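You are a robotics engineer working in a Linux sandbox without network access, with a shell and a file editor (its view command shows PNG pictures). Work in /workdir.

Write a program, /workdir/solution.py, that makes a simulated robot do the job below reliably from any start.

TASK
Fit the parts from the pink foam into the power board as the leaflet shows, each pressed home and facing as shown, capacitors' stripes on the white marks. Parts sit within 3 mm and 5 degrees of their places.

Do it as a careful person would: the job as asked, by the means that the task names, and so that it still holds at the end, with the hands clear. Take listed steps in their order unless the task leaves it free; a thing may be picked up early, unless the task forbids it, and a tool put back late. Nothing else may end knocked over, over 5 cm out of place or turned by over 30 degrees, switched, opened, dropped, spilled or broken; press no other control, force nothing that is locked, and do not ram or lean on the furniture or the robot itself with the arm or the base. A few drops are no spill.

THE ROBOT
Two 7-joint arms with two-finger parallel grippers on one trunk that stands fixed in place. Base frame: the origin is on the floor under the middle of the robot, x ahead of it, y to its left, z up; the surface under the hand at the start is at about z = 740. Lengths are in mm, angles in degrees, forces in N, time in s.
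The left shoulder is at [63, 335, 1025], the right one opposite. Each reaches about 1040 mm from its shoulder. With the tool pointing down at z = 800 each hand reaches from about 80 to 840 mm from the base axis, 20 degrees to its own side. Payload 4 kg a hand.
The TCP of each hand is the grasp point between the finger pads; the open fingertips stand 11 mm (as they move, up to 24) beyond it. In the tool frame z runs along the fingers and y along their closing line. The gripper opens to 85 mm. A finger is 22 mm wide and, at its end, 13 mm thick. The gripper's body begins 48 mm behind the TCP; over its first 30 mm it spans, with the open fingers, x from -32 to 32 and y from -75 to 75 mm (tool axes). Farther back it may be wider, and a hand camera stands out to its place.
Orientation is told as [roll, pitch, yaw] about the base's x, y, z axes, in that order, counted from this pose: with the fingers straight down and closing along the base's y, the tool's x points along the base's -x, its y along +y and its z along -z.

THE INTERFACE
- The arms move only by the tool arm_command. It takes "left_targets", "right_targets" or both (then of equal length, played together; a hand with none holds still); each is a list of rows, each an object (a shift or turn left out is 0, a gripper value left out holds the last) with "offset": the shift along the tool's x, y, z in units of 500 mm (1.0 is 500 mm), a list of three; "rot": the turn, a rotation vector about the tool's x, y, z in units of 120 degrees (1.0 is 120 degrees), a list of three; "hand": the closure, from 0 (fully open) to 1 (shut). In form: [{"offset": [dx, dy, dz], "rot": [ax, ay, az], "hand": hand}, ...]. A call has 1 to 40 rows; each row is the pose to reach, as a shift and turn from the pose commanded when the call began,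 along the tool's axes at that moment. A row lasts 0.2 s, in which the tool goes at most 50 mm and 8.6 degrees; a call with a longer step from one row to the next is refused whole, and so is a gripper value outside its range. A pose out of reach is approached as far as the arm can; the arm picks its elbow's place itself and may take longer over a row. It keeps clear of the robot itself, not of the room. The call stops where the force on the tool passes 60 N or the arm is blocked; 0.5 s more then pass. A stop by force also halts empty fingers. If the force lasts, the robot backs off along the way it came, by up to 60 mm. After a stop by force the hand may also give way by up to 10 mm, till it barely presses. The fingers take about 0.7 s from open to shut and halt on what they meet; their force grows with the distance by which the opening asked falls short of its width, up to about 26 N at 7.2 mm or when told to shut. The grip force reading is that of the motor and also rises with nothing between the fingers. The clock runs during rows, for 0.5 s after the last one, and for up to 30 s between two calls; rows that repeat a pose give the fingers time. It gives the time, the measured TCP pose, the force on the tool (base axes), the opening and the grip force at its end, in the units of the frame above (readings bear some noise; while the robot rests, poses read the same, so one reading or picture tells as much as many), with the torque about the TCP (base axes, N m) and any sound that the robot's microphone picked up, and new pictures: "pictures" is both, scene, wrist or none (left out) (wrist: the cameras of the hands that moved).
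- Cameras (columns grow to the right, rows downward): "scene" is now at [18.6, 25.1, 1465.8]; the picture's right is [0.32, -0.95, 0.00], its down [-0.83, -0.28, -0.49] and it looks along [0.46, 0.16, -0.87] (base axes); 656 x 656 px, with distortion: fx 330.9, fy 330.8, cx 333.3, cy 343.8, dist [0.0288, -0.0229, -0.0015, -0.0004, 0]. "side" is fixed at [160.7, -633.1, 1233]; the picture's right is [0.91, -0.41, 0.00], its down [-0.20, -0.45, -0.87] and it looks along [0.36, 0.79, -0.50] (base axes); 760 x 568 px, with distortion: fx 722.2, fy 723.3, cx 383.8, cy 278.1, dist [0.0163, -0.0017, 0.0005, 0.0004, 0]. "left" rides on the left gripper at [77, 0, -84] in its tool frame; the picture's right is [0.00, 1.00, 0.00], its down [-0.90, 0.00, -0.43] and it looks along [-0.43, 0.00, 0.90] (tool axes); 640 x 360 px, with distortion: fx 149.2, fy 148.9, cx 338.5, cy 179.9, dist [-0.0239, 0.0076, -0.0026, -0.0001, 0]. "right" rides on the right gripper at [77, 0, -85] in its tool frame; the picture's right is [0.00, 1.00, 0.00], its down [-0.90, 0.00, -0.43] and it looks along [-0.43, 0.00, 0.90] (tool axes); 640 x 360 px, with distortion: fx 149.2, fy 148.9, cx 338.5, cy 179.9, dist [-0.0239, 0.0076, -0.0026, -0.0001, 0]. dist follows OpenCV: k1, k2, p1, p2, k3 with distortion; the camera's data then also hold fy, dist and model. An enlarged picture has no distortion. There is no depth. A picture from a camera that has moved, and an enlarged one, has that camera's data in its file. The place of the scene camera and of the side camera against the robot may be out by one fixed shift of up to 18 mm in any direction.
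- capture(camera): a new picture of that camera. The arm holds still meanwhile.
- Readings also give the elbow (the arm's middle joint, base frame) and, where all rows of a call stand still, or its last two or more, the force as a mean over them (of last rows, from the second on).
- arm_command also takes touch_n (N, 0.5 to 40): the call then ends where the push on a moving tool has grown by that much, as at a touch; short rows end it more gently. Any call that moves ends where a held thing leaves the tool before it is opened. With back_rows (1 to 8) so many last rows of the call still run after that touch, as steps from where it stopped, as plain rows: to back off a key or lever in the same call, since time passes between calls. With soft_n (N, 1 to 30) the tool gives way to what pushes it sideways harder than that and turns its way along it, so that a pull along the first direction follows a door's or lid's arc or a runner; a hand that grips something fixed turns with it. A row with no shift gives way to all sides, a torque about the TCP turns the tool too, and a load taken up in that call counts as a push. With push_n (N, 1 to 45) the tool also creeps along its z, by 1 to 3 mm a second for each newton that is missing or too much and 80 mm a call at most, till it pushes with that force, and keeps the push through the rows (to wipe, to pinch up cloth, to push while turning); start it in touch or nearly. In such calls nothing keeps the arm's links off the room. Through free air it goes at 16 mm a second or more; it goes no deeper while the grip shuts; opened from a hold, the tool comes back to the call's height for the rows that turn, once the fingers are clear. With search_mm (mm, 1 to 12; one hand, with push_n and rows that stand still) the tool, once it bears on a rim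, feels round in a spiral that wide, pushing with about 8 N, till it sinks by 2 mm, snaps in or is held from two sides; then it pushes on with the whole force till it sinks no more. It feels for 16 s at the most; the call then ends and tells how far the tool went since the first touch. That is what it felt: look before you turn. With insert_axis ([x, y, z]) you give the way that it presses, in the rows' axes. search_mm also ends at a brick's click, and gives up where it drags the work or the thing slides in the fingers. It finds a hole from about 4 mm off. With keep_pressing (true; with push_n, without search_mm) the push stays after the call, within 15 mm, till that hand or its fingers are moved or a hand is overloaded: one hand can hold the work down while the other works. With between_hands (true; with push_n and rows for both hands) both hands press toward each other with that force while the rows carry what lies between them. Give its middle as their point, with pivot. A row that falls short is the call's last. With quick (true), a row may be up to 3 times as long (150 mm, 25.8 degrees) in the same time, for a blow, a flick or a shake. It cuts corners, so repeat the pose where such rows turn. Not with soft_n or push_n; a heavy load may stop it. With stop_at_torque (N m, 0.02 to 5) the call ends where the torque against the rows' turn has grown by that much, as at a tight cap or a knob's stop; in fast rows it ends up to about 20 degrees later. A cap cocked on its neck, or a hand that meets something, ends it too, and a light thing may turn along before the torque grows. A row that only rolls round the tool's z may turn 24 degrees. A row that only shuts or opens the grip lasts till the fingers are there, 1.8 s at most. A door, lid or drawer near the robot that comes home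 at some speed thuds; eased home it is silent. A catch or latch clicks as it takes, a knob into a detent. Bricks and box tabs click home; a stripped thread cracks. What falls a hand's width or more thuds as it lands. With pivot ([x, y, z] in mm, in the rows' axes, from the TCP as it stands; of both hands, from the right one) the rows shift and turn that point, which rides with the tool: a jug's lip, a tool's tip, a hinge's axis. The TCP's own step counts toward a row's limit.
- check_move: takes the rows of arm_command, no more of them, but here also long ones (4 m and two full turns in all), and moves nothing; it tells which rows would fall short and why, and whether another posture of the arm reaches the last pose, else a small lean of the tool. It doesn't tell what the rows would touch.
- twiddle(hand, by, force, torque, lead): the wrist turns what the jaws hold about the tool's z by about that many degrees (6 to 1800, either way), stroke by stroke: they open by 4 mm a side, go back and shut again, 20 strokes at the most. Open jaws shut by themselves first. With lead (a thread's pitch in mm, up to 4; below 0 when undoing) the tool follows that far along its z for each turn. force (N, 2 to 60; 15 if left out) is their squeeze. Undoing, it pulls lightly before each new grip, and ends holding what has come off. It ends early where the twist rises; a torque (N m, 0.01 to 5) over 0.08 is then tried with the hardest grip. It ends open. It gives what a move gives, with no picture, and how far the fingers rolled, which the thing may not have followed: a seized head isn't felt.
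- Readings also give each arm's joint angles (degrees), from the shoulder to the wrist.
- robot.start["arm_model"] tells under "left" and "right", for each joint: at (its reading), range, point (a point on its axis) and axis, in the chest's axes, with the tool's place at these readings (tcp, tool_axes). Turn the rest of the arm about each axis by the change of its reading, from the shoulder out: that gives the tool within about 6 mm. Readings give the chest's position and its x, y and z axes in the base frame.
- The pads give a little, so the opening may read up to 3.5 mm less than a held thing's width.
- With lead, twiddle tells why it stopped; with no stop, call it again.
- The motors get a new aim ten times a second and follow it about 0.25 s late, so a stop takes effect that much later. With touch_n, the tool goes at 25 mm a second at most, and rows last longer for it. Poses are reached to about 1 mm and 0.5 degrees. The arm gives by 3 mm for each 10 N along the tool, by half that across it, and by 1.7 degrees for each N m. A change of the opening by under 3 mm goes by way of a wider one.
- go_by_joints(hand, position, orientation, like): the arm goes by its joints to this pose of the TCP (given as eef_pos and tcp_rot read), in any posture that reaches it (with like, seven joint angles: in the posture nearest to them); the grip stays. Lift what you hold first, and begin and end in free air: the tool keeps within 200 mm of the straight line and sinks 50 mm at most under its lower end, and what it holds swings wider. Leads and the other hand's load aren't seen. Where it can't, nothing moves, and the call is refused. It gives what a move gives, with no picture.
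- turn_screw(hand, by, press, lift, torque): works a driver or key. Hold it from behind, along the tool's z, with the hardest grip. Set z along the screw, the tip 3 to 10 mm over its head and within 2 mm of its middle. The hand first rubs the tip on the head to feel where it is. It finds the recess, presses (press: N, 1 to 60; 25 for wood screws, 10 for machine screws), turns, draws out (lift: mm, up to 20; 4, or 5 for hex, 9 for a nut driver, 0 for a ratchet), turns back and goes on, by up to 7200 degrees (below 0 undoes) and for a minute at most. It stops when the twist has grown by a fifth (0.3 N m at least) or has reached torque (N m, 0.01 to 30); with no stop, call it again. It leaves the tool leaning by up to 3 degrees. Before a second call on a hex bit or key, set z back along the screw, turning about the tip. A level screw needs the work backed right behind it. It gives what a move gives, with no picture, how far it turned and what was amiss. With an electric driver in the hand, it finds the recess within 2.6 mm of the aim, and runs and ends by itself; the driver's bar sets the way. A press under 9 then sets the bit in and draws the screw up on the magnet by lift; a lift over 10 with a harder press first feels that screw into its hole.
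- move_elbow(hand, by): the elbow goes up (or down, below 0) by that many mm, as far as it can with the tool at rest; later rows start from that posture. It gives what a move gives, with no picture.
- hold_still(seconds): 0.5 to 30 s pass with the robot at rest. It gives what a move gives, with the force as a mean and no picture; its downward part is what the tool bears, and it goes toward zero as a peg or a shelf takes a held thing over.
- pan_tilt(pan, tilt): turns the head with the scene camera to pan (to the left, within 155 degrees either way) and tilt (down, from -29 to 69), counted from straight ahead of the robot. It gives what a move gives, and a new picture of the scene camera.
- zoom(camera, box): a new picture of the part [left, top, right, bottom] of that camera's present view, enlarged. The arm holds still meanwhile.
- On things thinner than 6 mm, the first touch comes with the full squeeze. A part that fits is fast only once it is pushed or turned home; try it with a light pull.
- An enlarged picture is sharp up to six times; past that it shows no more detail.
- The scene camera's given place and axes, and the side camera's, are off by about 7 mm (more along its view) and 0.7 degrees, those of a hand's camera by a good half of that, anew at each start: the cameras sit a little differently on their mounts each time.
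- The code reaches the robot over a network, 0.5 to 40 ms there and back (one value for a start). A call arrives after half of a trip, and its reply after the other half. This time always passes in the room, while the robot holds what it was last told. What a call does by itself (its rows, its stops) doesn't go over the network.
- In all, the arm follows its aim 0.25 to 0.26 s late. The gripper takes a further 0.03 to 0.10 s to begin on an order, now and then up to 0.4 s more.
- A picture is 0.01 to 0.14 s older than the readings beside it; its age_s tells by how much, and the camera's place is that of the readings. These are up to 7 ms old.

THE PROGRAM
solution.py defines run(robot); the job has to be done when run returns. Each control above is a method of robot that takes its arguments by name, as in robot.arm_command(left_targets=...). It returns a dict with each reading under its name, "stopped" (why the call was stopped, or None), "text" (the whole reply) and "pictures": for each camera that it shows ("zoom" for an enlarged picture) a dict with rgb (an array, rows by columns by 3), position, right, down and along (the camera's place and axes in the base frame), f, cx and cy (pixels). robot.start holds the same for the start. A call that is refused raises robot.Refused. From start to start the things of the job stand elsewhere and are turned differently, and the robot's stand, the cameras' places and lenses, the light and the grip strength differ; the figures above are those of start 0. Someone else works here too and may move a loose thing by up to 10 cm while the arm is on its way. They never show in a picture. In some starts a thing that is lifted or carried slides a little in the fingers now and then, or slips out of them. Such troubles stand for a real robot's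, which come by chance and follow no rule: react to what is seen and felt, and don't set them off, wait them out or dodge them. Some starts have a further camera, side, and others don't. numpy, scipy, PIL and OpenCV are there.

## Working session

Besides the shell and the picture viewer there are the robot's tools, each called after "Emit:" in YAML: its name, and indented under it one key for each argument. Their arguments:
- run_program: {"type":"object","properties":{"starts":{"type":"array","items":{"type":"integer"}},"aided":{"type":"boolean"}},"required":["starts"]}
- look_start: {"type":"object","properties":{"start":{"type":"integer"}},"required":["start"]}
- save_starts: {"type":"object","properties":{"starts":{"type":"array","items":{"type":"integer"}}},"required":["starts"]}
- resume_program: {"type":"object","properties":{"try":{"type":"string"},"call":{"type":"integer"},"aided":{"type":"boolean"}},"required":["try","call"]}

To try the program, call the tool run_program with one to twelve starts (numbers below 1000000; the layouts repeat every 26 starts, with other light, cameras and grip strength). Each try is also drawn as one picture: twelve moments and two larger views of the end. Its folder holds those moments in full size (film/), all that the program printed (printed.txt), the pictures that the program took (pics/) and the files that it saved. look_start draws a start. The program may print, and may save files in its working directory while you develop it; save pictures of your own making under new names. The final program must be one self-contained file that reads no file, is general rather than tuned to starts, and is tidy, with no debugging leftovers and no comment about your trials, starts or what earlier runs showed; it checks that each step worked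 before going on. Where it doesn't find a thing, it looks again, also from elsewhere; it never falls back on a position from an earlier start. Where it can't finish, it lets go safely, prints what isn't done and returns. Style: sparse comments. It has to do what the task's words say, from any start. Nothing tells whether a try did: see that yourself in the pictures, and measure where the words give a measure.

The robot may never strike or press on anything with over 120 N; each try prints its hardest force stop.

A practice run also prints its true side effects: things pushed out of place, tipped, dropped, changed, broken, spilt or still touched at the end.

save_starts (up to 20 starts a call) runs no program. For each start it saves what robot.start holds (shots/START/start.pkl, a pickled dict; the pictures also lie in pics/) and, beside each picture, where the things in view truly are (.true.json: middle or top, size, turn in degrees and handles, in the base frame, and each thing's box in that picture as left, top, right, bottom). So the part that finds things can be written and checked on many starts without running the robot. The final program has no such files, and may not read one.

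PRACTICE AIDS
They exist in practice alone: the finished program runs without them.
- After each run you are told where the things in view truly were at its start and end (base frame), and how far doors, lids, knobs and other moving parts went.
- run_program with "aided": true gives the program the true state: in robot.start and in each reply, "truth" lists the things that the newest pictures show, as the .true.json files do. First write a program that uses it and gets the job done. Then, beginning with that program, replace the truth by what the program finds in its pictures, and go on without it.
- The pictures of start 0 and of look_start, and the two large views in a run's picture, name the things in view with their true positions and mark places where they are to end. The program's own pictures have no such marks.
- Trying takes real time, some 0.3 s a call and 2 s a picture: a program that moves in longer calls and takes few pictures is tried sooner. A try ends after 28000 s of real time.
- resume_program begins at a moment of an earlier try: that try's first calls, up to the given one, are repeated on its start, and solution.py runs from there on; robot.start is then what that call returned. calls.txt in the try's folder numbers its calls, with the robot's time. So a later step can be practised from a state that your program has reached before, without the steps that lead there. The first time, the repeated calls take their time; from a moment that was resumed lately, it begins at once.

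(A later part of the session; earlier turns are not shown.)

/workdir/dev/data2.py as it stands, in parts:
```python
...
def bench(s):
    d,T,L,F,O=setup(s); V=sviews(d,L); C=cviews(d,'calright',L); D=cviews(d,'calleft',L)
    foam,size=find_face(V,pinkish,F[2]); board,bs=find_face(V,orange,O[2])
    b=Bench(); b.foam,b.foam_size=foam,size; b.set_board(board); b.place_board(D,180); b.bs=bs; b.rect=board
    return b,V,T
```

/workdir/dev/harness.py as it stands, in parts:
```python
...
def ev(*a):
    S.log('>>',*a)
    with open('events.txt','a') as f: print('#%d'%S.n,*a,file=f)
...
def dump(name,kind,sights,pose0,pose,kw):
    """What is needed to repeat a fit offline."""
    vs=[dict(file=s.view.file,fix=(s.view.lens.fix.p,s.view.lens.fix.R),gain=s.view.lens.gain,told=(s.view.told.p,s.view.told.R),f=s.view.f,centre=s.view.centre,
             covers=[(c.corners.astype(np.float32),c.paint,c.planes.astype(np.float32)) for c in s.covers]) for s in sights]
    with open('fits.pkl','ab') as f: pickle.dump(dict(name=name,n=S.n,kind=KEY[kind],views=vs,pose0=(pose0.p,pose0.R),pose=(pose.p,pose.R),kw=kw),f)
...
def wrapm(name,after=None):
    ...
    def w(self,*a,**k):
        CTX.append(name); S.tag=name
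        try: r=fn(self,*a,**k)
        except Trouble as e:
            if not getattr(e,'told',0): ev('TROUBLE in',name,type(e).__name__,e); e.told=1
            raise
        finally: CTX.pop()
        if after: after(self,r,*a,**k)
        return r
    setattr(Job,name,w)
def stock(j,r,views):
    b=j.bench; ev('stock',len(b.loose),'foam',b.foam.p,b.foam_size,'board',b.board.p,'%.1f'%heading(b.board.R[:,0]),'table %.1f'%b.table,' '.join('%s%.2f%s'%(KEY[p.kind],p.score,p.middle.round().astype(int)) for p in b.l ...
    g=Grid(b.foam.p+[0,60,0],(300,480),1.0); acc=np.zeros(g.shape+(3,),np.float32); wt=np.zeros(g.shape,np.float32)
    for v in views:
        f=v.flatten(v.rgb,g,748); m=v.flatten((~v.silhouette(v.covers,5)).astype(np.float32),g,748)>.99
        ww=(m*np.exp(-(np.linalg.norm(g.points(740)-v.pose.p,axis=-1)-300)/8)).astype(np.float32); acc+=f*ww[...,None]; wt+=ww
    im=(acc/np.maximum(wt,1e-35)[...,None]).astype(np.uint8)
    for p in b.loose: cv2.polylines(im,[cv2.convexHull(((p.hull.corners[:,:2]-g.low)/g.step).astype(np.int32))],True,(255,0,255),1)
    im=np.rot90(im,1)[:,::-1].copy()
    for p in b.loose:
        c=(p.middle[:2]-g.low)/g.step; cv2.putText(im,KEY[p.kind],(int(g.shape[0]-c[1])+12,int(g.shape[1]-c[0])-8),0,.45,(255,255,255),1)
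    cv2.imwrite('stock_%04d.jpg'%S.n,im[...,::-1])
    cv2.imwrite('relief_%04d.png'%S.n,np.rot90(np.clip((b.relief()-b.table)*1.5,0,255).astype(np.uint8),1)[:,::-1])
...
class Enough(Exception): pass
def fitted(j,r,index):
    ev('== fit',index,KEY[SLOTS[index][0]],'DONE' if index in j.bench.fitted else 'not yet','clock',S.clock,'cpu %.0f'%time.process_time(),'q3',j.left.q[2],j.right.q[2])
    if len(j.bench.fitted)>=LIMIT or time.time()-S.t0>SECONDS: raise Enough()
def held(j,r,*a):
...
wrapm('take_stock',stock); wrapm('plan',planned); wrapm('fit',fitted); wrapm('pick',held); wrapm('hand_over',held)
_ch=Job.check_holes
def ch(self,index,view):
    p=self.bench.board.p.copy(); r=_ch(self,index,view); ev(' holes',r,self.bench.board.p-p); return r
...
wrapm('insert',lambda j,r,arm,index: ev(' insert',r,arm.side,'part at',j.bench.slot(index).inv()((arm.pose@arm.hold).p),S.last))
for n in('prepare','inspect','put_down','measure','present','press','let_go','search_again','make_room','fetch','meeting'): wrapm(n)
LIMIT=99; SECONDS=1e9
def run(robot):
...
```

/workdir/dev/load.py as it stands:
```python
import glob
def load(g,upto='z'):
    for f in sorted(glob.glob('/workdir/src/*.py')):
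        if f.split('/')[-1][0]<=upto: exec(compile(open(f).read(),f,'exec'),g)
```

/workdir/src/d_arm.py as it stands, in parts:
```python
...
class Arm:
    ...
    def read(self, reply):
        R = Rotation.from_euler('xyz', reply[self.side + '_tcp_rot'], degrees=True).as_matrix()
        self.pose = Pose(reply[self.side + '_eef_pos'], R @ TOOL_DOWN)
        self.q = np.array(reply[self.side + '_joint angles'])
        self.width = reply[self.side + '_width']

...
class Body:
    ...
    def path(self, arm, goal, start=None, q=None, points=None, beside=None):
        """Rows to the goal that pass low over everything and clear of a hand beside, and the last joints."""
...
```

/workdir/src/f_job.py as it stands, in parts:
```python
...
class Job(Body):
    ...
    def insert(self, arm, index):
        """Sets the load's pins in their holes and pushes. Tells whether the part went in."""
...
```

```bash
cd /workdir; df -h . | tail -1; du -sh runs runs/014_start2 runs/014_start2/*; python3 - <<'E'
def sub(path,old,new):
    s=open(path).read(); assert s.count(old)==1,(path,old,s.count(old)); open(path,'w').write(s.replace(old,new))
H='dev/harness.py'
sub(H,"ev('TROUBLE in',name,type(e).__name__,e); e.told=1","ev('TROUBLE in',name,type(e).__name__,e); e.told=1; COUNT[0]+=1")
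sub(H,"if len(j.bench.fitted)>=LIMIT or time.time()-S.t0>SECONDS: raise Enough()","if len(j.bench.fitted)>=LIMIT: raise Enough()")
sub(H,"        CTX.append(name); S.tag=name\n","        if name=='fetch' and (COUNT[0]>TROUBLES or time.time()-S.t0>SECONDS): raise Enough()\n        CTX.append(name); S.tag=name\n")
sub(H,"LIMIT=99; SECONDS=1e9","LIMIT=99; SECONDS=1e9; TROUBLES=99\ndef print(*a,**k):\n    import builtins\n    if k or not a[0].startswith('trying'): builtins.print(*a,**k)\n    if not k: ev('PRINT',*a)")
sub(H,"'make_room','fetch','meeting'","'make_room','fetch','meeting','shove','stand_back'")
sub(H,"_ch=Job.check_holes\n","""_bs=best_shift
def best_shift(m,f,*a):
    r=_bs(m,f,*a)
    if sys._getframe(1).f_code.co_name=='check_holes': ev(' dots',len(m),len(f),r[1])
    return r
_ch=Job.check_holes
""")
sub(H,"def stock(j,r,views):\n    b=j.bench; ev('stock'","def stock(j,r,views):\n    pickle.dump({a.side:(a.lens.fix.p,a.lens.fix.R,a.lens.gain) for a in j.arms},open('lens.pkl','wb'))\n    b=j.bench; ev('stock'")
E
cat > solution.py <<'E'
import sys; sys.path.insert(0,'/workdir/dev')
import harness
harness.SECONDS=3300; harness.TROUBLES=8
run=harness.run
E
python3 -c "
import sys; sys.path.insert(0,'/workdir/dev')
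import harness"
```

```text
/dev/vda        252G  2.2G   80G   3% /
474M	runs
```

Emit:
run_program:
  starts: [1,2,9,10,13,15,16,19,20,21,22,24]
  aided: true

```text
start 1: the program ran to its end; ended at 665 s after 402 calls; force stops 0; side effects: none; picture: runs/016_start1/film.png
truly, at the start (base frame, mm): bare power board middle [507.0, 209.0, 755.0], turned 87.0 degrees; mains connector middle [531.0, -140.0, 747.0], turned -141.0 degrees; output connector middle [288.0, 83.0, 745.0], turned 129.0 degrees; mains capacitor middle [553.0, -2.0, 745.0], turned 128.0 degrees; mains capacitor middle [278.0, -294.0, 745.0], turned 75.0 degrees; film capacitor middle [358.0, -359.0, 744.0], turned 148.0 degrees; relay middle [464.0, -358.0, 747.0], turned 160.0 degrees; rectifier middle [443.0, -145.0, 760.0], turned -90.0 degrees; electrolytic capacitor middle [264.0, -256.0, 747.0], turned 136.0 degrees; electrolytic capacitor middle [281.0, -77.0, 746.0], turned 62.0 degrees; electrolytic capacitor middle [557.0, -122.0, 748.0], turned 92.0 degrees; electrolytic capacitor middle [290.0, -202.0, 748.0], turned -89.0 degrees; electrolytic capacitor middle [347.0, 90.0, 748.0], turned 46.0 degrees; line choke middle [600.0, -218.0, 749.0], turned -38.0 degrees; line choke middle [272.0, -174.0, 749.0], turned 154.0 degrees; standby transformer middle [487.0, 23.0, 751.0], turned 56.0 degrees
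truly, at the end (base frame, mm): bare power board middle [507.0, 209.0, 755.0], turned 87.0 degrees; mains connector middle [524.0, -179.0, 747.0], turned -89.0 degrees; output connector middle [381.0, -182.0, 758.0], turned 130.0 degrees; mains capacitor middle [553.0, -2.0, 745.0], turned 128.0 degrees; mains capacitor middle [278.0, -294.0, 745.0], turned 75.0 degrees; film capacitor middle [358.0, -359.0, 744.0], turned 148.0 degrees; relay middle [464.0, -358.0, 747.0], turned 160.0 degrees; rectifier middle [438.0, -145.0, 760.0], turned -90.0 degrees; electrolytic capacitor middle [264.0, -256.0, 747.0], turned 136.0 degrees; electrolytic capacitor middle [281.0, -77.0, 746.0], turned 62.0 degrees; electrolytic capacitor middle [381.0, -110.0, 761.0], turned 92.0 degrees; electrolytic capacitor middle [290.0, -202.0, 748.0], turned -89.0 degrees; electrolytic capacitor middle [347.0, 90.0, 748.0], turned 46.0 degrees; line choke middle [600.0, -218.0, 749.0], turned -38.0 degrees; line choke middle [272.0, -174.0, 749.0], turned 154.0 degrees; standby transformer middle [487.0, 23.0, 751.0], turned 56.0 degrees

start 2: the program ran to its end; ended at 1221 s after 892 calls; force stops 0; side effects: none; picture: runs/016_start2/film.png
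truly, at the start (base frame, mm): bare power board middle [459.0, 258.0, 755.0], turned 74.0 degrees; mains connector middle [318.0, -354.0, 745.0], turned 167.0 degrees; output connector middle [568.0, 47.0, 745.0], turned -165.0 degrees; mains capacitor middle [327.0, 52.0, 745.0], turned 38.0 degrees; mains capacitor middle [343.0, -288.0, 745.0], turned -170.0 degrees; film capacitor middle [601.0, -12.0, 744.0], turned -12.0 degrees; relay middle [300.0, -156.0, 747.0], turned -134.0 degrees; rectifier middle [443.0, -95.0, 760.0], turned -90.0 degrees; electrolytic capacitor middle [562.0, 13.0, 747.0], turned 114.0 degrees; electrolytic capacitor middle [474.0, -310.0, 747.0], turned -170.0 degrees; electrolytic capacitor middle [491.0, -60.0, 764.0], turned -65.0 degrees; electrolytic capacitor middle [587.0, -288.0, 748.0], turned -123.0 degrees; electrolytic capacitor middle [266.0, -212.0, 748.0], turned 125.0 degrees; line choke middle [549.0, -184.0, 749.0], turned 91.0 degrees; line choke middle [302.0, -22.0, 749.0], turned -72.0 degrees; standby transformer middle [297.0, -243.0, 751.0], turned -59.0 degrees
truly, at the end (base frame, mm): bare power board middle [459.0, 258.0, 755.0], turned 74.0 degrees; mains connector middle [490.0, 142.0, 773.0], turned -106.0 degrees; output connector middle [468.0, 364.0, 773.0], turned -106.0 degrees; mains capacitor middle [501.0, 180.0, 776.0], turned 74.0 degrees; mains capacitor middle [413.0, 170.0, 776.0], turned 74.0 degrees; film capacitor middle [464.0, 204.0, 775.0], turned -106.0 degrees; relay middle [513.0, 223.0, 777.0], turned 74.0 degrees; rectifier middle [385.0, 227.0, 777.0], turned 74.0 degrees; electrolytic capacitor middle [547.0, 339.0, 778.0], turned 74.0 degrees; electrolytic capacitor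 middle [537.0, 307.0, 778.0], turned 74.0 degrees; electrolytic capacitor middle [492.0, -60.0, 764.0], turned -65.0 degrees; electrolytic capacitor middle [416.0, -61.0, 761.0], turned -6.0 degrees; electrolytic capacitor middle [266.0, -212.0, 748.0], turned 125.0 degrees; line choke middle [549.0, -184.0, 749.0], turned 91.0 degrees; line choke middle [302.0, -22.0, 749.0], turned -72.0 degrees; standby transformer middle [297.0, -243.0, 751.0], turned -59.0 degrees

start 9: the program ran to its end; ended at 864 s after 618 calls; force stops 0; side effects: none; picture: runs/016_start9/film.png
truly, at the start (base frame, mm): bare power board middle [661.0, 229.0, 755.0], turned -72.0 degrees; mains connector middle [478.0, -227.0, 745.0], turned -31.0 degrees; output connector middle [549.0, 28.0, 745.0], turned 81.0 degrees; mains capacitor middle [775.0, -73.0, 745.0], turned -112.0 degrees; mains capacitor middle [486.0, -11.0, 745.0], turned -150.0 degrees; film capacitor middle [509.0, -197.0, 744.0], turned 89.0 degrees; relay middle [541.0, -409.0, 747.0], turned -80.0 degrees; rectifier middle [643.0, -145.0, 760.0], turned -90.0 degrees; electrolytic capacitor middle [489.0, -93.0, 746.0], turned -14.0 degrees; electrolytic capacitor middle [472.0, -82.0, 746.0], turned 160.0 degrees; electrolytic capacitor middle [474.0, -204.0, 748.0], turned 56.0 degrees; electrolytic capacitor middle [590.0, -19.0, 748.0], turned 5.0 degrees; electrolytic capacitor middle [745.0, -269.0, 748.0], turned -136.0 degrees; line choke middle [727.0, -204.0, 763.0], turned -162.0 degrees; line choke middle [742.0, 34.0, 749.0], turned -78.0 degrees; standby transformer middle [525.0, 35.0, 751.0], turned -68.0 degrees
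truly, at the end (base frame, mm): bare power board middle [661.0, 229.0, 755.0], turned -72.0 degrees; mains connector middle [571.0, 308.0, 773.0], turned -72.0 degrees; output connector middle [712.0, 136.0, 773.0], turned 108.0 degrees; mains capacitor middle [590.0, -102.0, 758.0], turned -112.0 degrees; mains capacitor middle [583.0, 271.0, 776.0], turned -72.0 degrees; film capacitor middle [627.0, 271.0, 775.0], turned 108.0 degrees; relay middle [541.0, -409.0, 747.0], turned -80.0 degrees; rectifier middle [643.0, -146.0, 760.0], turned -90.0 degrees; electrolytic capacitor middle [489.0, -93.0, 746.0], turned -14.0 degrees; electrolytic capacitor middle [472.0, -82.0, 746.0], turned 160.0 degrees; electrolytic capacitor middle [474.0, -204.0, 748.0], turned 57.0 degrees; electrolytic capacitor middle [590.0, -19.0, 748.0], turned 5.0 degrees; electrolytic capacitor middle [745.0, -269.0, 748.0], turned -136.0 degrees; line choke middle [727.0, -205.0, 762.0], turned -162.0 degrees; line choke middle [742.0, 34.0, 749.0], turned -78.0 degrees; standby transformer middle [522.0, 35.0, 751.0], turned -69.0 degrees

start 10: the program ran to its end; ended at 696 s after 488 calls; force stops 0; side effects: pb mains1 is still touched; picture: runs/016_start10/film.png
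truly, at the start (base frame, mm): bare power board middle [348.0, 244.0, 755.0], turned 0.0 degrees; mains connector middle [361.0, -285.0, 745.0], turned 163.0 degrees; output connector middle [512.0, -344.0, 745.0], turned -169.0 degrees; mains capacitor middle [525.0, 25.0, 745.0], turned 55.0 degrees; mains capacitor middle [269.0, -36.0, 759.0], turned 152.0 degrees; film capacitor middle [242.0, -115.0, 744.0], turned 20.0 degrees; relay middle [353.0, -82.0, 760.0], turned 78.0 degrees; rectifier middle [393.0, -95.0, 760.0], turned -90.0 degrees; electrolytic capacitor middle [249.0, -166.0, 746.0], turned 142.0 degrees; electrolytic capacitor middle [516.0, 92.0, 747.0], turned 39.0 degrees; electrolytic capacitor middle [353.0, -129.0, 764.0], turned 115.0 degrees; electrolytic capacitor middle [346.0, 58.0, 748.0], turned 107.0 degrees; electrolytic capacitor middle [301.0, -291.0, 748.0], turned -30.0 degrees; line choke middle [501.0, -151.0, 749.0], turned 96.0 degrees; line choke middle [535.0, -183.0, 749.0], turned -73.0 degrees; standby transformer middle [226.0, 87.0, 751.0], turned 29.0 degrees
truly, at the end (base frame, mm): bare power board middle [348.0, 244.0, 755.0], turned 0.0 degrees; mains connector middle [245.0, 181.0, 773.0], turned -180.0 degrees; output connector middle [452.0, 265.0, 773.0], turned -180.0 degrees; mains capacitor middle [284.0, 181.0, 776.0], turned -180.0 degrees; mains capacitor middle [480.0, 560.0, 942.0], turned -26.0 degrees; film capacitor middle [298.0, 223.0, 775.0], turned 0.0 degrees; relay middle [345.0, -143.0, 760.0], turned 101.0 degrees; rectifier middle [486.0, -92.0, 743.0], turned -103.0 degrees; electrolytic capacitor middle [249.0, -166.0, 746.0], turned 142.0 degrees; electrolytic capacitor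 middle [516.0, 92.0, 747.0], turned 39.0 degrees; electrolytic capacitor middle [363.0, -186.0, 764.0], turned 138.0 degrees; electrolytic capacitor middle [346.0, 58.0, 748.0], turned 107.0 degrees; electrolytic capacitor middle [302.0, -291.0, 748.0], turned -30.0 degrees; line choke middle [504.0, -148.0, 749.0], turned 102.0 degrees; line choke middle [535.0, -183.0, 749.0], turned -73.0 degrees; standby transformer middle [226.0, 87.0, 751.0], turned 29.0 degrees
stopped: a step of the leaflet could not be finished
while standing back: the left arm was held up: None
not fitted: mains capacitor, rectifier, relay, blue capacitor, blue capacitor, green capacitor, green capacitor, green capacitor, line choke, line choke, standby transformer, main transformer, heat sink, heat sink, bulk capacitor

start 13: the program ran to its end; ended at 783 s after 567 calls; force stops 0; side effects: none; picture: runs/016_start13/film.png
truly, at the start (base frame, mm): bare power board middle [420.0, 337.0, 755.0], turned -90.0 degrees; mains connector middle [314.0, -14.0, 745.0], turned 177.0 degrees; output connector middle [527.0, -99.0, 756.0], turned 28.0 degrees; mains capacitor middle [288.0, 34.0, 745.0], turned 175.0 degrees; mains capacitor middle [317.0, -221.0, 745.0], turned 169.0 degrees; film capacitor middle [564.0, -155.0, 744.0], turned -134.0 degrees; relay middle [266.0, -105.0, 747.0], turned 123.0 degrees; rectifier middle [443.0, 5.0, 760.0], turned -90.0 degrees; electrolytic capacitor middle [589.0, 245.0, 747.0], turned 18.0 degrees; electrolytic capacitor middle [373.0, 152.0, 747.0], turned 52.0 degrees; electrolytic capacitor middle [576.0, -190.0, 748.0], turned -85.0 degrees; electrolytic capacitor middle [542.0, -67.0, 748.0], turned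 -151.0 degrees; electrolytic capacitor middle [557.0, 5.0, 748.0], turned 10.0 degrees; line choke middle [465.0, 170.0, 749.0], turned 52.0 degrees; line choke middle [277.0, 61.0, 754.0], turned 84.0 degrees; standby transformer middle [524.0, 168.0, 751.0], turned 55.0 degrees
truly, at the end (base frame, mm): bare power board middle [420.0, 337.0, 755.0], turned -90.0 degrees; mains connector middle [358.0, 439.0, 773.0], turned -90.0 degrees; output connector middle [441.0, 232.0, 773.0], turned 90.0 degrees; mains capacitor middle [270.0, 37.0, 746.0], turned 173.0 degrees; mains capacitor middle [358.0, 401.0, 776.0], turned 90.0 degrees; film capacitor middle [400.0, 386.0, 775.0], turned 90.0 degrees; relay middle [276.0, -159.0, 747.0], turned 122.0 degrees; rectifier middle [342.0, 86.0, 771.0], turned -98.0 degrees; electrolytic capacitor middle [589.0, 245.0, 747.0], turned 18.0 degrees; electrolytic capacitor middle [387.0, 190.0, 746.0], turned 69.0 degrees; electrolytic capacitor middle [576.0, -190.0, 748.0], turned -85.0 degrees; electrolytic capacitor middle [542.0, -67.0, 748.0], turned -151.0 degrees; electrolytic capacitor middle [557.0, 5.0, 748.0], turned 10.0 degrees; line choke middle [465.0, 170.0, 749.0], turned 52.0 degrees; line choke middle [162.0, 45.0, 59.0], turned -61.0 degrees; standby transformer middle [524.0, 168.0, 751.0], turned 55.0 degrees

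start 15: the program ran to its end; ended at 756 s after 450 calls; force stops 0; side effects: none; picture: runs/016_start15/film.png
truly, at the start (base frame, mm): bare power board middle [532.0, 276.0, 755.0], turned -178.0 degrees; mains connector middle [679.0, -36.0, 745.0], turned 57.0 degrees; output connector middle [690.0, -86.0, 745.0], turned -33.0 degrees; mains capacitor middle [358.0, 192.0, 745.0], turned -7.0 degrees; mains capacitor middle [643.0, 133.0, 745.0], turned -93.0 degrees; film capacitor middle [394.0, 141.0, 744.0], turned -91.0 degrees; relay middle [353.0, -120.0, 747.0], turned -85.0 degrees; rectifier middle [493.0, 5.0, 760.0], turned -90.0 degrees; electrolytic capacitor middle [333.0, 105.0, 747.0], turned 133.0 degrees; electrolytic capacitor middle [552.0, -204.0, 747.0], turned -83.0 degrees; electrolytic capacitor middle [345.0, 81.0, 748.0], turned -18.0 degrees; electrolytic capacitor middle [654.0, 19.0, 748.0], turned -73.0 degrees; electrolytic capacitor middle [605.0, -80.0, 748.0], turned 7.0 degrees; line choke middle [678.0, 72.0, 749.0], turned -104.0 degrees; line choke middle [475.0, -172.0, 753.0], turned 3.0 degrees; standby transformer middle [449.0, 118.0, 759.0], turned 108.0 degrees
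truly, at the end (base frame, mm): bare power board middle [532.0, 276.0, 755.0], turned -178.0 degrees; mains connector middle [443.0, -90.0, 758.0], turned 56.0 degrees; output connector middle [429.0, 253.0, 773.0], turned 2.0 degrees; mains capacitor middle [358.0, 192.0, 745.0], turned -7.0 degrees; mains capacitor middle [643.0, 133.0, 745.0], turned -93.0 degrees; film capacitor middle [394.0, 141.0, 744.0], turned -91.0 degrees; relay middle [353.0, -120.0, 747.0], turned -85.0 degrees; rectifier middle [493.0, 5.0, 760.0], turned -90.0 degrees; electrolytic capacitor middle [333.0, 105.0, 747.0], turned 133.0 degrees; electrolytic capacitor middle [552.0, -204.0, 747.0], turned -83.0 degrees; electrolytic capacitor middle [345.0, 81.0, 748.0], turned -18.0 degrees; electrolytic capacitor middle [654.0, 19.0, 748.0], turned -73.0 degrees; electrolytic capacitor middle [605.0, -80.0, 748.0], turned 7.0 degrees; line choke middle [678.0, 72.0, 749.0], turned -104.0 degrees; line choke middle [476.0, -172.0, 753.0], turned 2.0 degrees; standby transformer middle [448.0, 117.0, 760.0], turned 109.0 degrees

start 16: the program ran to its end; ended at 1101 s after 820 calls; force stops 0; side effects: none; picture: runs/016_start16/film.png
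truly, at the start (base frame, mm): bare power board middle [562.0, 257.0, 755.0], turned -113.0 degrees; mains connector middle [438.0, -336.0, 745.0], turned 161.0 degrees; output connector middle [586.0, -337.0, 745.0], turned 99.0 degrees; mains capacitor middle [552.0, 30.0, 745.0], turned 103.0 degrees; mains capacitor middle [438.0, 7.0, 745.0], turned 130.0 degrees; film capacitor middle [742.0, -19.0, 744.0], turned 99.0 degrees; relay middle [462.0, -259.0, 747.0], turned 3.0 degrees; rectifier middle [593.0, -95.0, 760.0], turned -90.0 degrees; electrolytic capacitor middle [454.0, -33.0, 746.0], turned -91.0 degrees; electrolytic capacitor middle [453.0, -152.0, 747.0], turned -97.0 degrees; electrolytic capacitor middle [424.0, -195.0, 748.0], turned 97.0 degrees; electrolytic capacitor middle [721.0, -4.0, 748.0], turned -62.0 degrees; electrolytic capacitor middle [689.0, -211.0, 748.0], turned 95.0 degrees; line choke middle [415.0, -84.0, 749.0], turned 58.0 degrees; line choke middle [526.0, 58.0, 749.0], turned -65.0 degrees; standby transformer middle [578.0, -307.0, 751.0], turned -84.0 degrees
truly, at the end (base frame, mm): bare power board middle [562.0, 257.0, 755.0], turned -113.0 degrees; mains connector middle [545.0, 377.0, 773.0], turned 67.0 degrees; output connector middle [540.0, 153.0, 773.0], turned 67.0 degrees; mains capacitor middle [531.0, -131.0, 758.0], turned 174.0 degrees; mains capacitor middle [529.0, 340.0, 776.0], turned -113.0 degrees; film capacitor middle [563.0, 311.0, 775.0], turned -113.0 degrees; relay middle [462.0, -259.0, 747.0], turned 3.0 degrees; rectifier middle [593.0, -95.0, 760.0], turned -90.0 degrees; electrolytic capacitor middle [454.0, -33.0, 746.0], turned -91.0 degrees; electrolytic capacitor middle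 [453.0, -152.0, 747.0], turned -97.0 degrees; electrolytic capacitor middle [424.0, -195.0, 748.0], turned 97.0 degrees; electrolytic capacitor middle [721.0, -4.0, 748.0], turned -62.0 degrees; electrolytic capacitor middle [689.0, -211.0, 748.0], turned 95.0 degrees; line choke middle [415.0, -84.0, 749.0], turned 58.0 degrees; line choke middle [532.0, -45.0, 762.0], turned -65.0 degrees; standby transformer middle [578.0, -307.0, 751.0], turned -84.0 degrees

start 19: the program ran to its end; ended at 1465 s after 1023 calls; force stops 0; side effects: none; picture: runs/016_start19/film.png
truly, at the start (base frame, mm): bare power board middle [565.0, 333.0, 755.0], turned 102.0 degrees; mains connector middle [595.0, -298.0, 745.0], turned -150.0 degrees; output connector middle [620.0, -269.0, 745.0], turned 141.0 degrees; mains capacitor middle [387.0, -77.0, 745.0], turned 98.0 degrees; mains capacitor middle [656.0, 10.0, 745.0], turned -37.0 degrees; film capacitor middle [397.0, 284.0, 744.0], turned 84.0 degrees; relay middle [442.0, 164.0, 747.0], turned 41.0 degrees; rectifier middle [543.0, -45.0, 760.0], turned -90.0 degrees; electrolytic capacitor middle [589.0, 105.0, 747.0], turned -117.0 degrees; electrolytic capacitor middle [741.0, -25.0, 747.0], turned -142.0 degrees; electrolytic capacitor middle [403.0, 65.0, 748.0], turned -88.0 degrees; electrolytic capacitor middle [661.0, -19.0, 748.0], turned 120.0 degrees; electrolytic capacitor middle [401.0, -25.0, 748.0], turned 5.0 degrees; line choke middle [383.0, -215.0, 749.0], turned 86.0 degrees; line choke middle [402.0, -178.0, 749.0], turned -115.0 degrees; standby transformer middle [697.0, 155.0, 751.0], turned 50.0 degrees
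truly, at the end (base frame, mm): bare power board middle [565.0, 333.0, 755.0], turned 102.0 degrees; mains connector middle [647.0, 244.0, 774.0], turned -78.0 degrees; output connector middle [524.0, 431.0, 773.0], turned 102.0 degrees; mains capacitor middle [565.0, 233.0, 776.0], turned 102.0 degrees; mains capacitor middle [639.0, 283.0, 776.0], turned 102.0 degrees; film capacitor middle [595.0, 288.0, 775.0], turned -78.0 degrees; relay middle [629.0, 328.0, 777.0], turned -78.0 degrees; rectifier middle [515.0, 271.0, 777.0], turned -78.0 degrees; electrolytic capacitor middle [612.0, 412.0, 778.0], turned 102.0 degrees; electrolytic capacitor middle [605.0, 446.0, 778.0], turned 102.0 degrees; electrolytic capacitor middle [403.0, 65.0, 748.0], turned -88.0 degrees; electrolytic capacitor middle [656.0, -16.0, 748.0], turned 116.0 degrees; electrolytic capacitor middle [489.0, -78.0, 761.0], turned -58.0 degrees; line choke middle [383.0, -215.0, 749.0], turned 86.0 degrees; line choke middle [402.0, -178.0, 749.0], turned -115.0 degrees; standby transformer middle [697.0, 155.0, 751.0], turned 50.0 degrees

start 20: the program ran to its end; ended at 944 s after 625 calls; force stops 0; side effects: pb main0 on the floor; pb bulk0 on the floor; picture: runs/016_start20/film.png
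truly, at the start (base frame, mm): bare power board middle [414.0, 175.0, 755.0], turned -88.0 degrees; mains connector middle [515.0, -327.0, 745.0], turned 42.0 degrees; output connector middle [307.0, -266.0, 745.0], turned -170.0 degrees; mains capacitor middle [594.0, -181.0, 745.0], turned -144.0 degrees; mains capacitor middle [402.0, -24.0, 749.0], turned 166.0 degrees; film capacitor middle [573.0, -131.0, 744.0], turned -163.0 degrees; relay middle [598.0, 1.0, 747.0], turned -118.0 degrees; rectifier middle [444.0, -145.0, 760.0], turned -89.0 degrees; electrolytic capacitor middle [278.0, -55.0, 746.0], turned 146.0 degrees; electrolytic capacitor middle [615.0, 171.0, 746.0], turned -114.0 degrees; electrolytic capacitor middle [590.0, -46.0, 748.0], turned -1.0 degrees; electrolytic capacitor middle [329.0, -8.0, 748.0], turned -95.0 degrees; electrolytic capacitor middle [355.0, -6.0, 748.0], turned 179.0 degrees; line choke middle [288.0, -330.0, 749.0], turned -27.0 degrees; line choke middle [554.0, -312.0, 749.0], turned 124.0 degrees; standby transformer middle [526.0, -73.0, 760.0], turned 152.0 degrees
truly, at the end (base frame, mm): bare power board middle [410.0, 182.0, 755.0], turned -92.0 degrees; mains connector middle [351.0, 288.0, 773.0], turned 88.0 degrees; output connector middle [426.0, 78.0, 773.0], turned -92.0 degrees; mains capacitor middle [303.0, -172.0, 762.0], turned -142.0 degrees; mains capacitor middle [377.0, 23.0, 745.0], turned -173.0 degrees; film capacitor middle [391.0, 233.0, 775.0], turned 88.0 degrees; relay middle [598.0, 1.0, 747.0], turned -118.0 degrees; rectifier middle [317.0, -56.0, 767.0], turned -72.0 degrees; electrolytic capacitor middle [140.0, -76.0, 52.0], turned -41.0 degrees; electrolytic capacitor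 middle [615.0, 171.0, 746.0], turned -114.0 degrees; electrolytic capacitor middle [590.0, -46.0, 748.0], turned -1.0 degrees; electrolytic capacitor middle [246.0, 155.0, 748.0], turned 107.0 degrees; electrolytic capacitor middle [293.0, 73.0, 748.0], turned -174.0 degrees; line choke middle [288.0, -330.0, 749.0], turned -27.0 degrees; line choke middle [554.0, -312.0, 749.0], turned 124.0 degrees; standby transformer middle [378.0, 41.0, 773.0], turned 171.0 degrees

start 21: the program ran to its end; ended at 1036 s after 652 calls; force stops 0; side effects: none; picture: runs/016_start21/film.png
truly, at the start (base frame, mm): bare power board middle [440.0, 300.0, 755.0], turned -96.0 degrees; mains connector middle [522.0, -294.0, 745.0], turned 132.0 degrees; output connector middle [237.0, -167.0, 745.0], turned 14.0 degrees; mains capacitor middle [536.0, -30.0, 745.0], turned 149.0 degrees; mains capacitor middle [516.0, -112.0, 745.0], turned 20.0 degrees; film capacitor middle [291.0, 70.0, 744.0], turned 38.0 degrees; relay middle [219.0, -114.0, 747.0], turned 33.0 degrees; rectifier middle [393.0, -95.0, 760.0], turned -90.0 degrees; electrolytic capacitor middle [258.0, -228.0, 746.0], turned -89.0 degrees; electrolytic capacitor middle [231.0, -30.0, 746.0], turned 63.0 degrees; electrolytic capacitor middle [454.0, -265.0, 752.0], turned -6.0 degrees; electrolytic capacitor middle [385.0, -317.0, 748.0], turned 103.0 degrees; electrolytic capacitor middle [282.0, -310.0, 748.0], turned -44.0 degrees; line choke middle [308.0, -257.0, 762.0], turned 118.0 degrees; line choke middle [454.0, 44.0, 749.0], turned 25.0 degrees; standby transformer middle [248.0, 71.0, 751.0], turned -171.0 degrees
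truly, at the end (base frame, mm): bare power board middle [440.0, 300.0, 755.0], turned -96.0 degrees; mains connector middle [389.0, 409.0, 773.0], turned 84.0 degrees; output connector middle [449.0, 194.0, 773.0], turned -96.0 degrees; mains capacitor middle [329.0, -130.0, 764.0], turned 68.0 degrees; mains capacitor middle [385.0, 370.0, 776.0], turned 84.0 degrees; film capacitor middle [425.0, 351.0, 775.0], turned 84.0 degrees; relay middle [219.0, -114.0, 747.0], turned 33.0 degrees; rectifier middle [392.0, -95.0, 760.0], turned -91.0 degrees; electrolytic capacitor middle [258.0, -228.0, 746.0], turned -89.0 degrees; electrolytic capacitor middle [231.0, -30.0, 746.0], turned 63.0 degrees; electrolytic capacitor middle [454.0, -265.0, 752.0], turned -5.0 degrees; electrolytic capacitor middle [385.0, -317.0, 748.0], turned 103.0 degrees; electrolytic capacitor middle [282.0, -310.0, 748.0], turned -44.0 degrees; line choke middle [306.0, -255.0, 762.0], turned 118.0 degrees; line choke middle [454.0, 44.0, 749.0], turned 25.0 degrees; standby transformer middle [248.0, 71.0, 751.0], turned -171.0 degrees

start 22: the program ran to its end; ended at 910 s after 650 calls; force stops 0; side effects: none; picture: runs/016_start22/film.png
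truly, at the start (base frame, mm): bare power board middle [487.0, 248.0, 755.0], turned 66.0 degrees; mains connector middle [349.0, -238.0, 745.0], turned 62.0 degrees; output connector middle [649.0, 41.0, 745.0], turned -107.0 degrees; mains capacitor middle [325.0, -7.0, 745.0], turned 32.0 degrees; mains capacitor middle [324.0, -97.0, 752.0], turned -7.0 degrees; film capacitor middle [624.0, -242.0, 744.0], turned 160.0 degrees; relay middle [346.0, -178.0, 747.0], turned -76.0 degrees; rectifier middle [494.0, -95.0, 760.0], turned -90.0 degrees; electrolytic capacitor middle [471.0, 29.0, 746.0], turned -1.0 degrees; electrolytic capacitor middle [323.0, -132.0, 747.0], turned 13.0 degrees; electrolytic capacitor middle [350.0, -299.0, 748.0], turned -162.0 degrees; electrolytic capacitor middle [452.0, 53.0, 748.0], turned -73.0 degrees; electrolytic capacitor middle [477.0, -278.0, 748.0], turned 75.0 degrees; line choke middle [330.0, -71.0, 749.0], turned 173.0 degrees; line choke middle [334.0, -317.0, 749.0], turned 21.0 degrees; standby transformer middle [656.0, -14.0, 751.0], turned -110.0 degrees
truly, at the end (base frame, mm): bare power board middle [487.0, 248.0, 755.0], turned 66.0 degrees; mains connector middle [502.0, 128.0, 773.0], turned 66.0 degrees; output connector middle [511.0, 351.0, 773.0], turned 66.0 degrees; mains capacitor middle [429.0, -61.0, 764.0], turned -30.0 degrees; mains capacitor middle [324.0, -97.0, 752.0], turned -7.0 degrees; film capacitor middle [485.0, 194.0, 775.0], turned 66.0 degrees; relay middle [346.0, -178.0, 747.0], turned -76.0 degrees; rectifier middle [490.0, -96.0, 760.0], turned -91.0 degrees; electrolytic capacitor middle [471.0, 29.0, 746.0], turned -1.0 degrees; electrolytic capacitor middle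 [323.0, -132.0, 747.0], turned 13.0 degrees; electrolytic capacitor middle [350.0, -299.0, 748.0], turned -162.0 degrees; electrolytic capacitor middle [452.0, 53.0, 748.0], turned -73.0 degrees; electrolytic capacitor middle [477.0, -278.0, 748.0], turned 75.0 degrees; line choke middle [330.0, -71.0, 749.0], turned 173.0 degrees; line choke middle [334.0, -317.0, 749.0], turned 21.0 degrees; standby transformer middle [656.0, -14.0, 751.0], turned -110.0 degrees

start 24: the program ran to its end; ended at 1487 s after 1052 calls; force stops 0; side effects: pb tray tipped; picture: runs/016_start24/film.png
truly, at the start (base frame, mm): bare power board middle [407.0, 124.0, 755.0], turned -88.0 degrees; mains connector middle [574.0, -208.0, 745.0], turned 90.0 degrees; output connector middle [273.0, -155.0, 745.0], turned 136.0 degrees; mains capacitor middle [263.0, -319.0, 745.0], turned -75.0 degrees; mains capacitor middle [339.0, -409.0, 745.0], turned 110.0 degrees; film capacitor middle [313.0, -353.0, 749.0], turned -102.0 degrees; relay middle [559.0, -374.0, 747.0], turned 14.0 degrees; rectifier middle [443.0, -195.0, 760.0], turned -90.0 degrees; electrolytic capacitor middle [568.0, -64.0, 747.0], turned 33.0 degrees; electrolytic capacitor middle [558.0, -311.0, 747.0], turned 58.0 degrees; electrolytic capacitor middle [598.0, 90.0, 748.0], turned -42.0 degrees; electrolytic capacitor middle [550.0, 13.0, 748.0], turned 138.0 degrees; electrolytic capacitor middle [352.0, -64.0, 748.0], turned -38.0 degrees; line choke middle [355.0, -259.0, 762.0], turned 83.0 degrees; line choke middle [453.0, -65.0, 749.0], turned 171.0 degrees; standby transformer middle [598.0, -254.0, 751.0], turned -5.0 degrees
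truly, at the end (base frame, mm): bare power board middle [407.0, 124.0, 755.0], turned -88.0 degrees; mains connector middle [341.0, 224.0, 773.0], turned 92.0 degrees; output connector middle [431.0, 20.0, 773.0], turned -88.0 degrees; mains capacitor middle [423.0, 222.0, 776.0], turned -88.0 degrees; mains capacitor middle [343.0, 185.0, 776.0], turned -88.0 degrees; film capacitor middle [385.0, 173.0, 775.0], turned -88.0 degrees; relay middle [345.0, 139.0, 777.0], turned 92.0 degrees; rectifier middle [467.0, 176.0, 777.0], turned -88.0 degrees; electrolytic capacitor middle [348.0, 53.0, 778.0], turned -88.0 degrees; electrolytic capacitor middle [349.0, 19.0, 778.0], turned -88.0 degrees; electrolytic capacitor middle [390.0, 56.0, 780.0], turned -88.0 degrees; electrolytic capacitor middle [391.0, 20.0, 780.0], turned -88.0 degrees; electrolytic capacitor middle [430.0, 58.0, 780.0], turned -88.0 degrees; line choke middle [385.0, -224.0, 757.0], turned 9.0 degrees; line choke middle [456.0, -37.0, 749.0], turned -178.0 degrees; standby transformer middle [624.0, -288.0, 751.0], turned 21.0 degrees
```

```bash
cd /workdir; cat > dev/story.py <<'E'
import sys,re,glob
# story.py run [starts]: one line per attempt
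run=sys.argv[1]
for d in sorted(glob.glob(f'/workdir/runs/{run}_start*'),key=lambda d:int(d.split('start')[-1])):
    s=d.split('start')[-1]
    if sys.argv[2:] and s not in sys.argv[2:]: continue
    out=[]; cur=''
    for l in open(d+'/events.txt'):
        m=re.match(r'#(\d+) +(.*)',l)
        if not m: out.append(l.rstrip()[:150]); continue
        n,t=m.groups()
        if t.startswith('plan'): w=t.split(); cur+=f' {w[1]}:'+(w[2][0]+w[3][0].upper()+w[5] if len(w)>3 else 'NONE')
        elif t.startswith('insert'): cur+=' in' if 'True' in t[:12] else ' MISS'
        elif t.startswith('stock'): cur+=f' [stock{t.split()[1]}]'
        elif t.startswith('TROUBLE'): cur+=f'\n    #{n} !'+t[11:].replace('Trouble ','')[:95]+'\n      '
        elif t.startswith('creep shove'): cur+=' shove'
        elif t.startswith('end'): cur+=' | '+t
        elif t.startswith('CRASH'): cur+='\n'+t
    print('==',s,re.sub(r'\n +\n','\n',cur)); 
    if out: print('\n'.join(out[-8:]))
E
python3 dev/story.py 016
```

```text
== 1  [stock19] AC:NONE C2:mL3.2 C2:mL3.1 AC:NONE shove shove AC:NONE
    #117 !shove the mains connector can be neither gripped nor pushed
       AC:NONE
    #125 !shove the mains connector can be neither gripped nor pushed
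       AC:NONE
    #133 !shove the mains connector can be neither gripped nor pushed
       [stock19] AC:NONE shove shove AC:mR8.0
    #205 !pick the fingers did not close on the mains connector as planned
       DC:gR1.6
    #226 !meeting there is no way to hand the output connector over
       DC:gR1.7
    #253 !meeting there is no way to hand the output connector over
       [stock19] DC:gR1.8
    #312 !meeting there is no way to hand the output connector over
       DC:gR1.5
    #335 !meeting there is no way to hand the output connector over
       AC:NONE shove shove AC:NONE
    #363 !shove the mains connector can be neither gripped nor pushed
       [stock19] | end clock 664.6 real 1452 cpu 310
== 2  [stock19] AC:mR3.2 AC:gR1.6 in DC:gR2.5 in C4:NONE C1:mL3.2 C1:mL3.4 C4:NONE
    #229 !shove the film capacitor can be neither gripped nor pushed
       C4:NONE
    #237 !shove the film capacitor can be neither gripped nor pushed
       C4:NONE
    #245 !shove the film capacitor can be neither gripped nor pushed
       [stock17] C4:gR3.7 in CX:gR1.5 in CX:gR1.6 in BD:fL0.0
    #448 !pick the right arm was held up: None
       BD:fL0.0 in RY:gR1.1 in C3:gR2.6
    #574 !insert there is no way to seat the blue capacitor
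       C3:gR1.1 in C3:gR1.1
    #670 !measure the blue capacitor was not recognised in the hand
       C3:gR1.8 in C2:gR0.8
    #756 !measure the green capacitor was not recognised in the hand
       [stock10] C2:gR0.9
    #833 !hand_over the taking hand did not close on the green capacitor as planned
       C2:gR0.5
    #876 !hand_over the taking hand did not close on the green capacitor as planned
       | end clock 1220.8 real 1950 cpu 171
== 9  [stock19] AC:gR1.6 MISS
    #108 !measure the mains connector was not recognised in the hand
       AC:gR1.6 in DC:gR1.7 in C4:mR3.3 C4:gR1.5 in CX:mR4.4 CX:gR1.5
    #340 !pick the mains capacitor has moved
       CX:gR1.1 in CX:mR3.5
    #401 !pick the mains capacitor has moved
       CX:mR3.5 CX:gR1.5
    #437 !pick the mains capacitor has moved
       [stock15] CX:mR3.6
    #483 !pick the mains capacitor has moved
       CX:mR3.3 CX:gR1.4
    #519 !pick the mains capacitor has moved
       CX:mR3.3
    #530 !pick the mains capacitor has moved
       [stock15] CX:mR3.6 CX:gR1.6
    #601 !pick the mains capacitor has moved
       CX:mR3.1
    #612 !pick the mains capacitor has moved
       | end clock 864.2 real 1492 cpu 171
== 10  [stock19] AC:gL2.8 in DC:gR1.5 in C4:gR2.5 in CX:gR1.8
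    #248 !measure the mains capacitor was not recognised in the hand
       CX:gR1.3 in
    #319 !inspect Lost the mains capacitor is not where it was seen
       [stock14]
    #358 !fetch Lost no mains capacitor was found
       [stock15] CX:gL2.3
    #421 !measure the mains capacitor was not recognised in the hand
    #428 !put_down the left arm was held up: None
    #430 !put_down the left arm was held up: None
    #432 !put_down the left arm was held up: None
    #434 !put_down the left arm was held up: None
    #436 !put_down the left arm was held up: None
    #438 !put_down the left arm was held up: None
    #440 !put_down the left arm was held up: None
    #442 !put_down the left arm was held up: None
    #444 !put_down the left arm was held up: None
    #446 !put_down the left arm was held up: None
    #448 !put_down the left arm was held up: None
    #450 !put_down the left arm was held up: None
    #452 !put_down the left arm was held up: None
    #454 !put_down the left arm was held up: None
    #456 !put_down the left arm was held up: None
    #458 !put_down the left arm was held up: None
    #460 !put_down the left arm was held up: None
    #462 !put_down the left arm was held up: None
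    #464 !put_down the left arm was held up: None
    #466 !put_down the left arm was held up: None
    #468 !put_down the left arm was held up: None
    #470 !put_down the left arm was held up: None
    #472 !put_down the left arm was held up: None
    #474 !put_down the left arm was held up: None
    #476 !put_down the left arm was held up: None
    #478 !put_down the left arm was held up: None
    #480 !put_down the left arm was held up: None
    #482 !put_down the left arm was held up: None
    #484 !put_down the left arm was held up: None
    #486 !put_down the left arm was held up: None
       | end clock 695.7 real 1246 cpu 120
== 13  [stock19] AC:mL6.9 AC:gR1.7 in DC:fL0.6
    #162 !pick Lost a part slipped out of the fingers
    #179 !search_again the right arm was held up: None
       [stock18] DC:fL0.7 in C4:mR3.4 C4:gR1.2 in
    #345 !inspect Lost the mains capacitor is not where it was seen
       [stock15] CX:gR1.4 in
    #436 !fetch Lost no mains capacitor was found
       [stock15]
    #484 !inspect Lost the mains capacitor is not where it was seen
       [stock12]
    #520 !inspect the mains capacitor is out of reach
    #522 !inspect the mains capacitor is out of reach
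    #524 !inspect the mains capacitor is out of reach
       [stock14]
    #559 !inspect the mains capacitor is out of reach
       | end clock 782.6 real 1584 cpu 177
== 15  [stock19] AC:gR1.5
    #75 !meeting there is no way to hand the mains connector over
       AC:gR1.7
    #102 !meeting there is no way to hand the mains connector over
       AC:gR1.6
    #124 !meeting there is no way to hand the mains connector over
       [stock19] AC:gR1.8
    #180 !meeting there is no way to hand the mains connector over
       DC:gR1.6 in AC:gR1.8
    #266 !meeting there is no way to hand the mains connector over
       AC:gR1.7
    #292 !meeting there is no way to hand the mains connector over
       [stock18] AC:gR1.8
    #357 !meeting there is no way to hand the mains connector over
       AC:gR1.6
    #383 !meeting there is no way to hand the mains connector over
       AC:gR1.5
    #405 !meeting there is no way to hand the mains connector over
       [stock18] | end clock 755.7 real 1697 cpu 387
== 16  [stock19] AC:gR1.6 in DC:mR6.2 DC:gR1.7 in C4:mR4.8 C4:gR1.6 in CX:gR2.2 in CX:NONE LF:mL3.4 LF:mL3.4 CX:NONE shove shove CX:mL6.3 CX:gR1.4
    #428 !hand_over the mains capacitor sits badly in the hand
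       CX:gR1.4
    #467 !hand_over the left arm was held up: None
       CX:gR1.4
    #496 !hand_over the left arm was held up: None
       [stock15] CX:gR1.4
    #565 !hand_over the left arm was held up: None
       CX:gR1.5
    #601 !measure the mains capacitor was not recognised in the hand
       CX:gR1.6
    #634 !hand_over the left arm was held up: None
    #671 !search_again the left arm was held up: None
       [stock15] CX:gR1.5
    #733 !measure the mains capacitor was not recognised in the hand
       CX:gR1.5
    #772 !hand_over the taking hand met something beside the mains capacitor
       [stock15] | end clock 1101.1 real 1737 cpu 137
== 19  [stock19] AC:mR3.7 AC:gR1.6 in DC:gR1.5 in C4:gR1.5 in CX:gR1.2
    #269 !measure the mains capacitor was not recognised in the hand
       CX:mL3.4 CX:gR1.4
    #330 !measure the mains capacitor was not recognised in the hand
       CX:gR1.2 in CX:gR1.2 in BD:gR1.5 MISS
    #493 !present the left arm was held up: None
       BD:NONE
    #508 !shove the rectifier can be neither gripped nor pushed
       BD:gR2.1
    #533 !hand_over Lost a part slipped out of the fingers
       [stock14] BD:gR2.8 in RY:gR1.0 in C3:gR0.8 in C3:mL4.3 C3:gR1.1
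    #781 !meeting there is no way to hand the blue capacitor over
       C3:gR1.5
    #804 !meeting there is no way to hand the blue capacitor over
       C3:gR1.5
    #829 !meeting there is no way to hand the blue capacitor over
       [stock11] C3:gR1.3 MISS in C2:mL5.9 C2:gR0.7
    #1006 !insert there is no way to seat the green capacitor
       | end clock 1464.8 real 2291 cpu 246
== 20  [stock19] AC:NONE C1:mR4.7 C1:mR4.7
    #89 !put_down the right arm was held up: None
    #92 !put_down the right arm was held up: None
       AC:mL7.4 AC:gR1.7
    #173 !insert Lost the holes for the mains connector are not where they were seen
       [stock16] AC:gR1.6 in DC:gL2.4 in C4:gR1.8 in CX:mR3.2 CX:gL1.8
    #415 !pick the mains capacitor has moved
    #424 !inspect Lost the mains capacitor is not where it was seen
       [stock12]
    #464 !fetch Lost no mains capacitor was found
       [stock12]
    #510 !inspect Lost the mains capacitor is not where it was seen
       [stock11]
    #552 !inspect Lost the mains capacitor is not where it was seen
       [stock14]
    #587 !inspect the mains capacitor is out of reach
       [stock12] | end clock 943.9 real 1832 cpu 253
== 21  [stock19] AC:gR1.7 in DC:gL2.9 in C4:mL3.3 C4:gR1.6 in CX:gR1.4 in
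    #297 !press the mains capacitor does not sit as it should
       CX:gR2.1
    #325 !measure the mains capacitor was not recognised in the hand
       CX:gR1.3 in
    #394 !inspect Lost the mains capacitor is not where it was seen
       [stock15] CX:gR1.2
    #454 !meeting there is no way to hand the mains capacitor over
       CX:gR1.2
    #481 !meeting there is no way to hand the mains capacitor over
       CX:gR1.1
    #503 !meeting there is no way to hand the mains capacitor over
       [stock15] CX:gR1.2
    #562 !meeting there is no way to hand the mains capacitor over
       CX:gR1.1
    #583 !meeting there is no way to hand the mains capacitor over
       CX:gR1.1
    #607 !meeting there is no way to hand the mains capacitor over
       [stock15] | end clock 1035.7 real 2000 cpu 409
== 22  [stock19] AC:mL3.1 AC:gR1.7 in DC:gR1.6 in C4:gR1.7 in CX:gR1.3
    #266 !measure the mains capacitor was not recognised in the hand
       CX:gR1.5
    #298 !measure the mains capacitor was not recognised in the hand
       CX:gR1.6
    #327 !hand_over the left arm was held up: None
       [stock16] CX:gR1.4
    #409 !measure the mains capacitor was not recognised in the hand
    #430 !inspect Lost the mains capacitor is not where it was seen
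       [stock16]
    #476 !inspect Lost the mains capacitor is not where it was seen
       [stock16]
    #522 !inspect Lost the mains capacitor is not where it was seen
       [stock16]
    #565 !inspect Lost the mains capacitor is not where it was seen
       [stock16]
    #610 !inspect Lost the mains capacitor is not where it was seen
       [stock16] | end clock 909.5 real 1601 cpu 195
== 24  [stock19] AC:gR1.6 in DC:gR1.6 in C4:mR4.2 C4:gR1.5 in CX:gR1.2 in
    #293 !inspect Lost the mains capacitor is not where it was seen
       [stock15]
    #334 !inspect Lost the mains capacitor is not where it was seen
       [stock14]
    #371 !fetch Lost no mains capacitor was found
       [stock15] CX:mL3.7 CX:gR1.5 in BD:fL0.0 in RY:gR1.0
    #551 !measure the relay was not recognised in the hand
       RY:gR1.1 in C3:gR1.4 in C3:gR1.1
    #702 !insert the left arm was held up: None
       C3:gR1.4 in C2:gR2.1 in C2:gR0.4
    #841 !hand_over the taking hand did not close on the green capacitor as planned
       C2:gR0.5 in C2:mL3.3 C2:gR1.0 in LF:fL0.0
    #1006 !present the right arm was held up: stopped in row 9 (left hand): the held thing left the tool; 
    #1008 !let_go Lost a part slipped out of the fingers
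    #1009 !let_go the left arm was held up: None
       [stock7] | end clock 1487.2 real 2423 cpu 230
```

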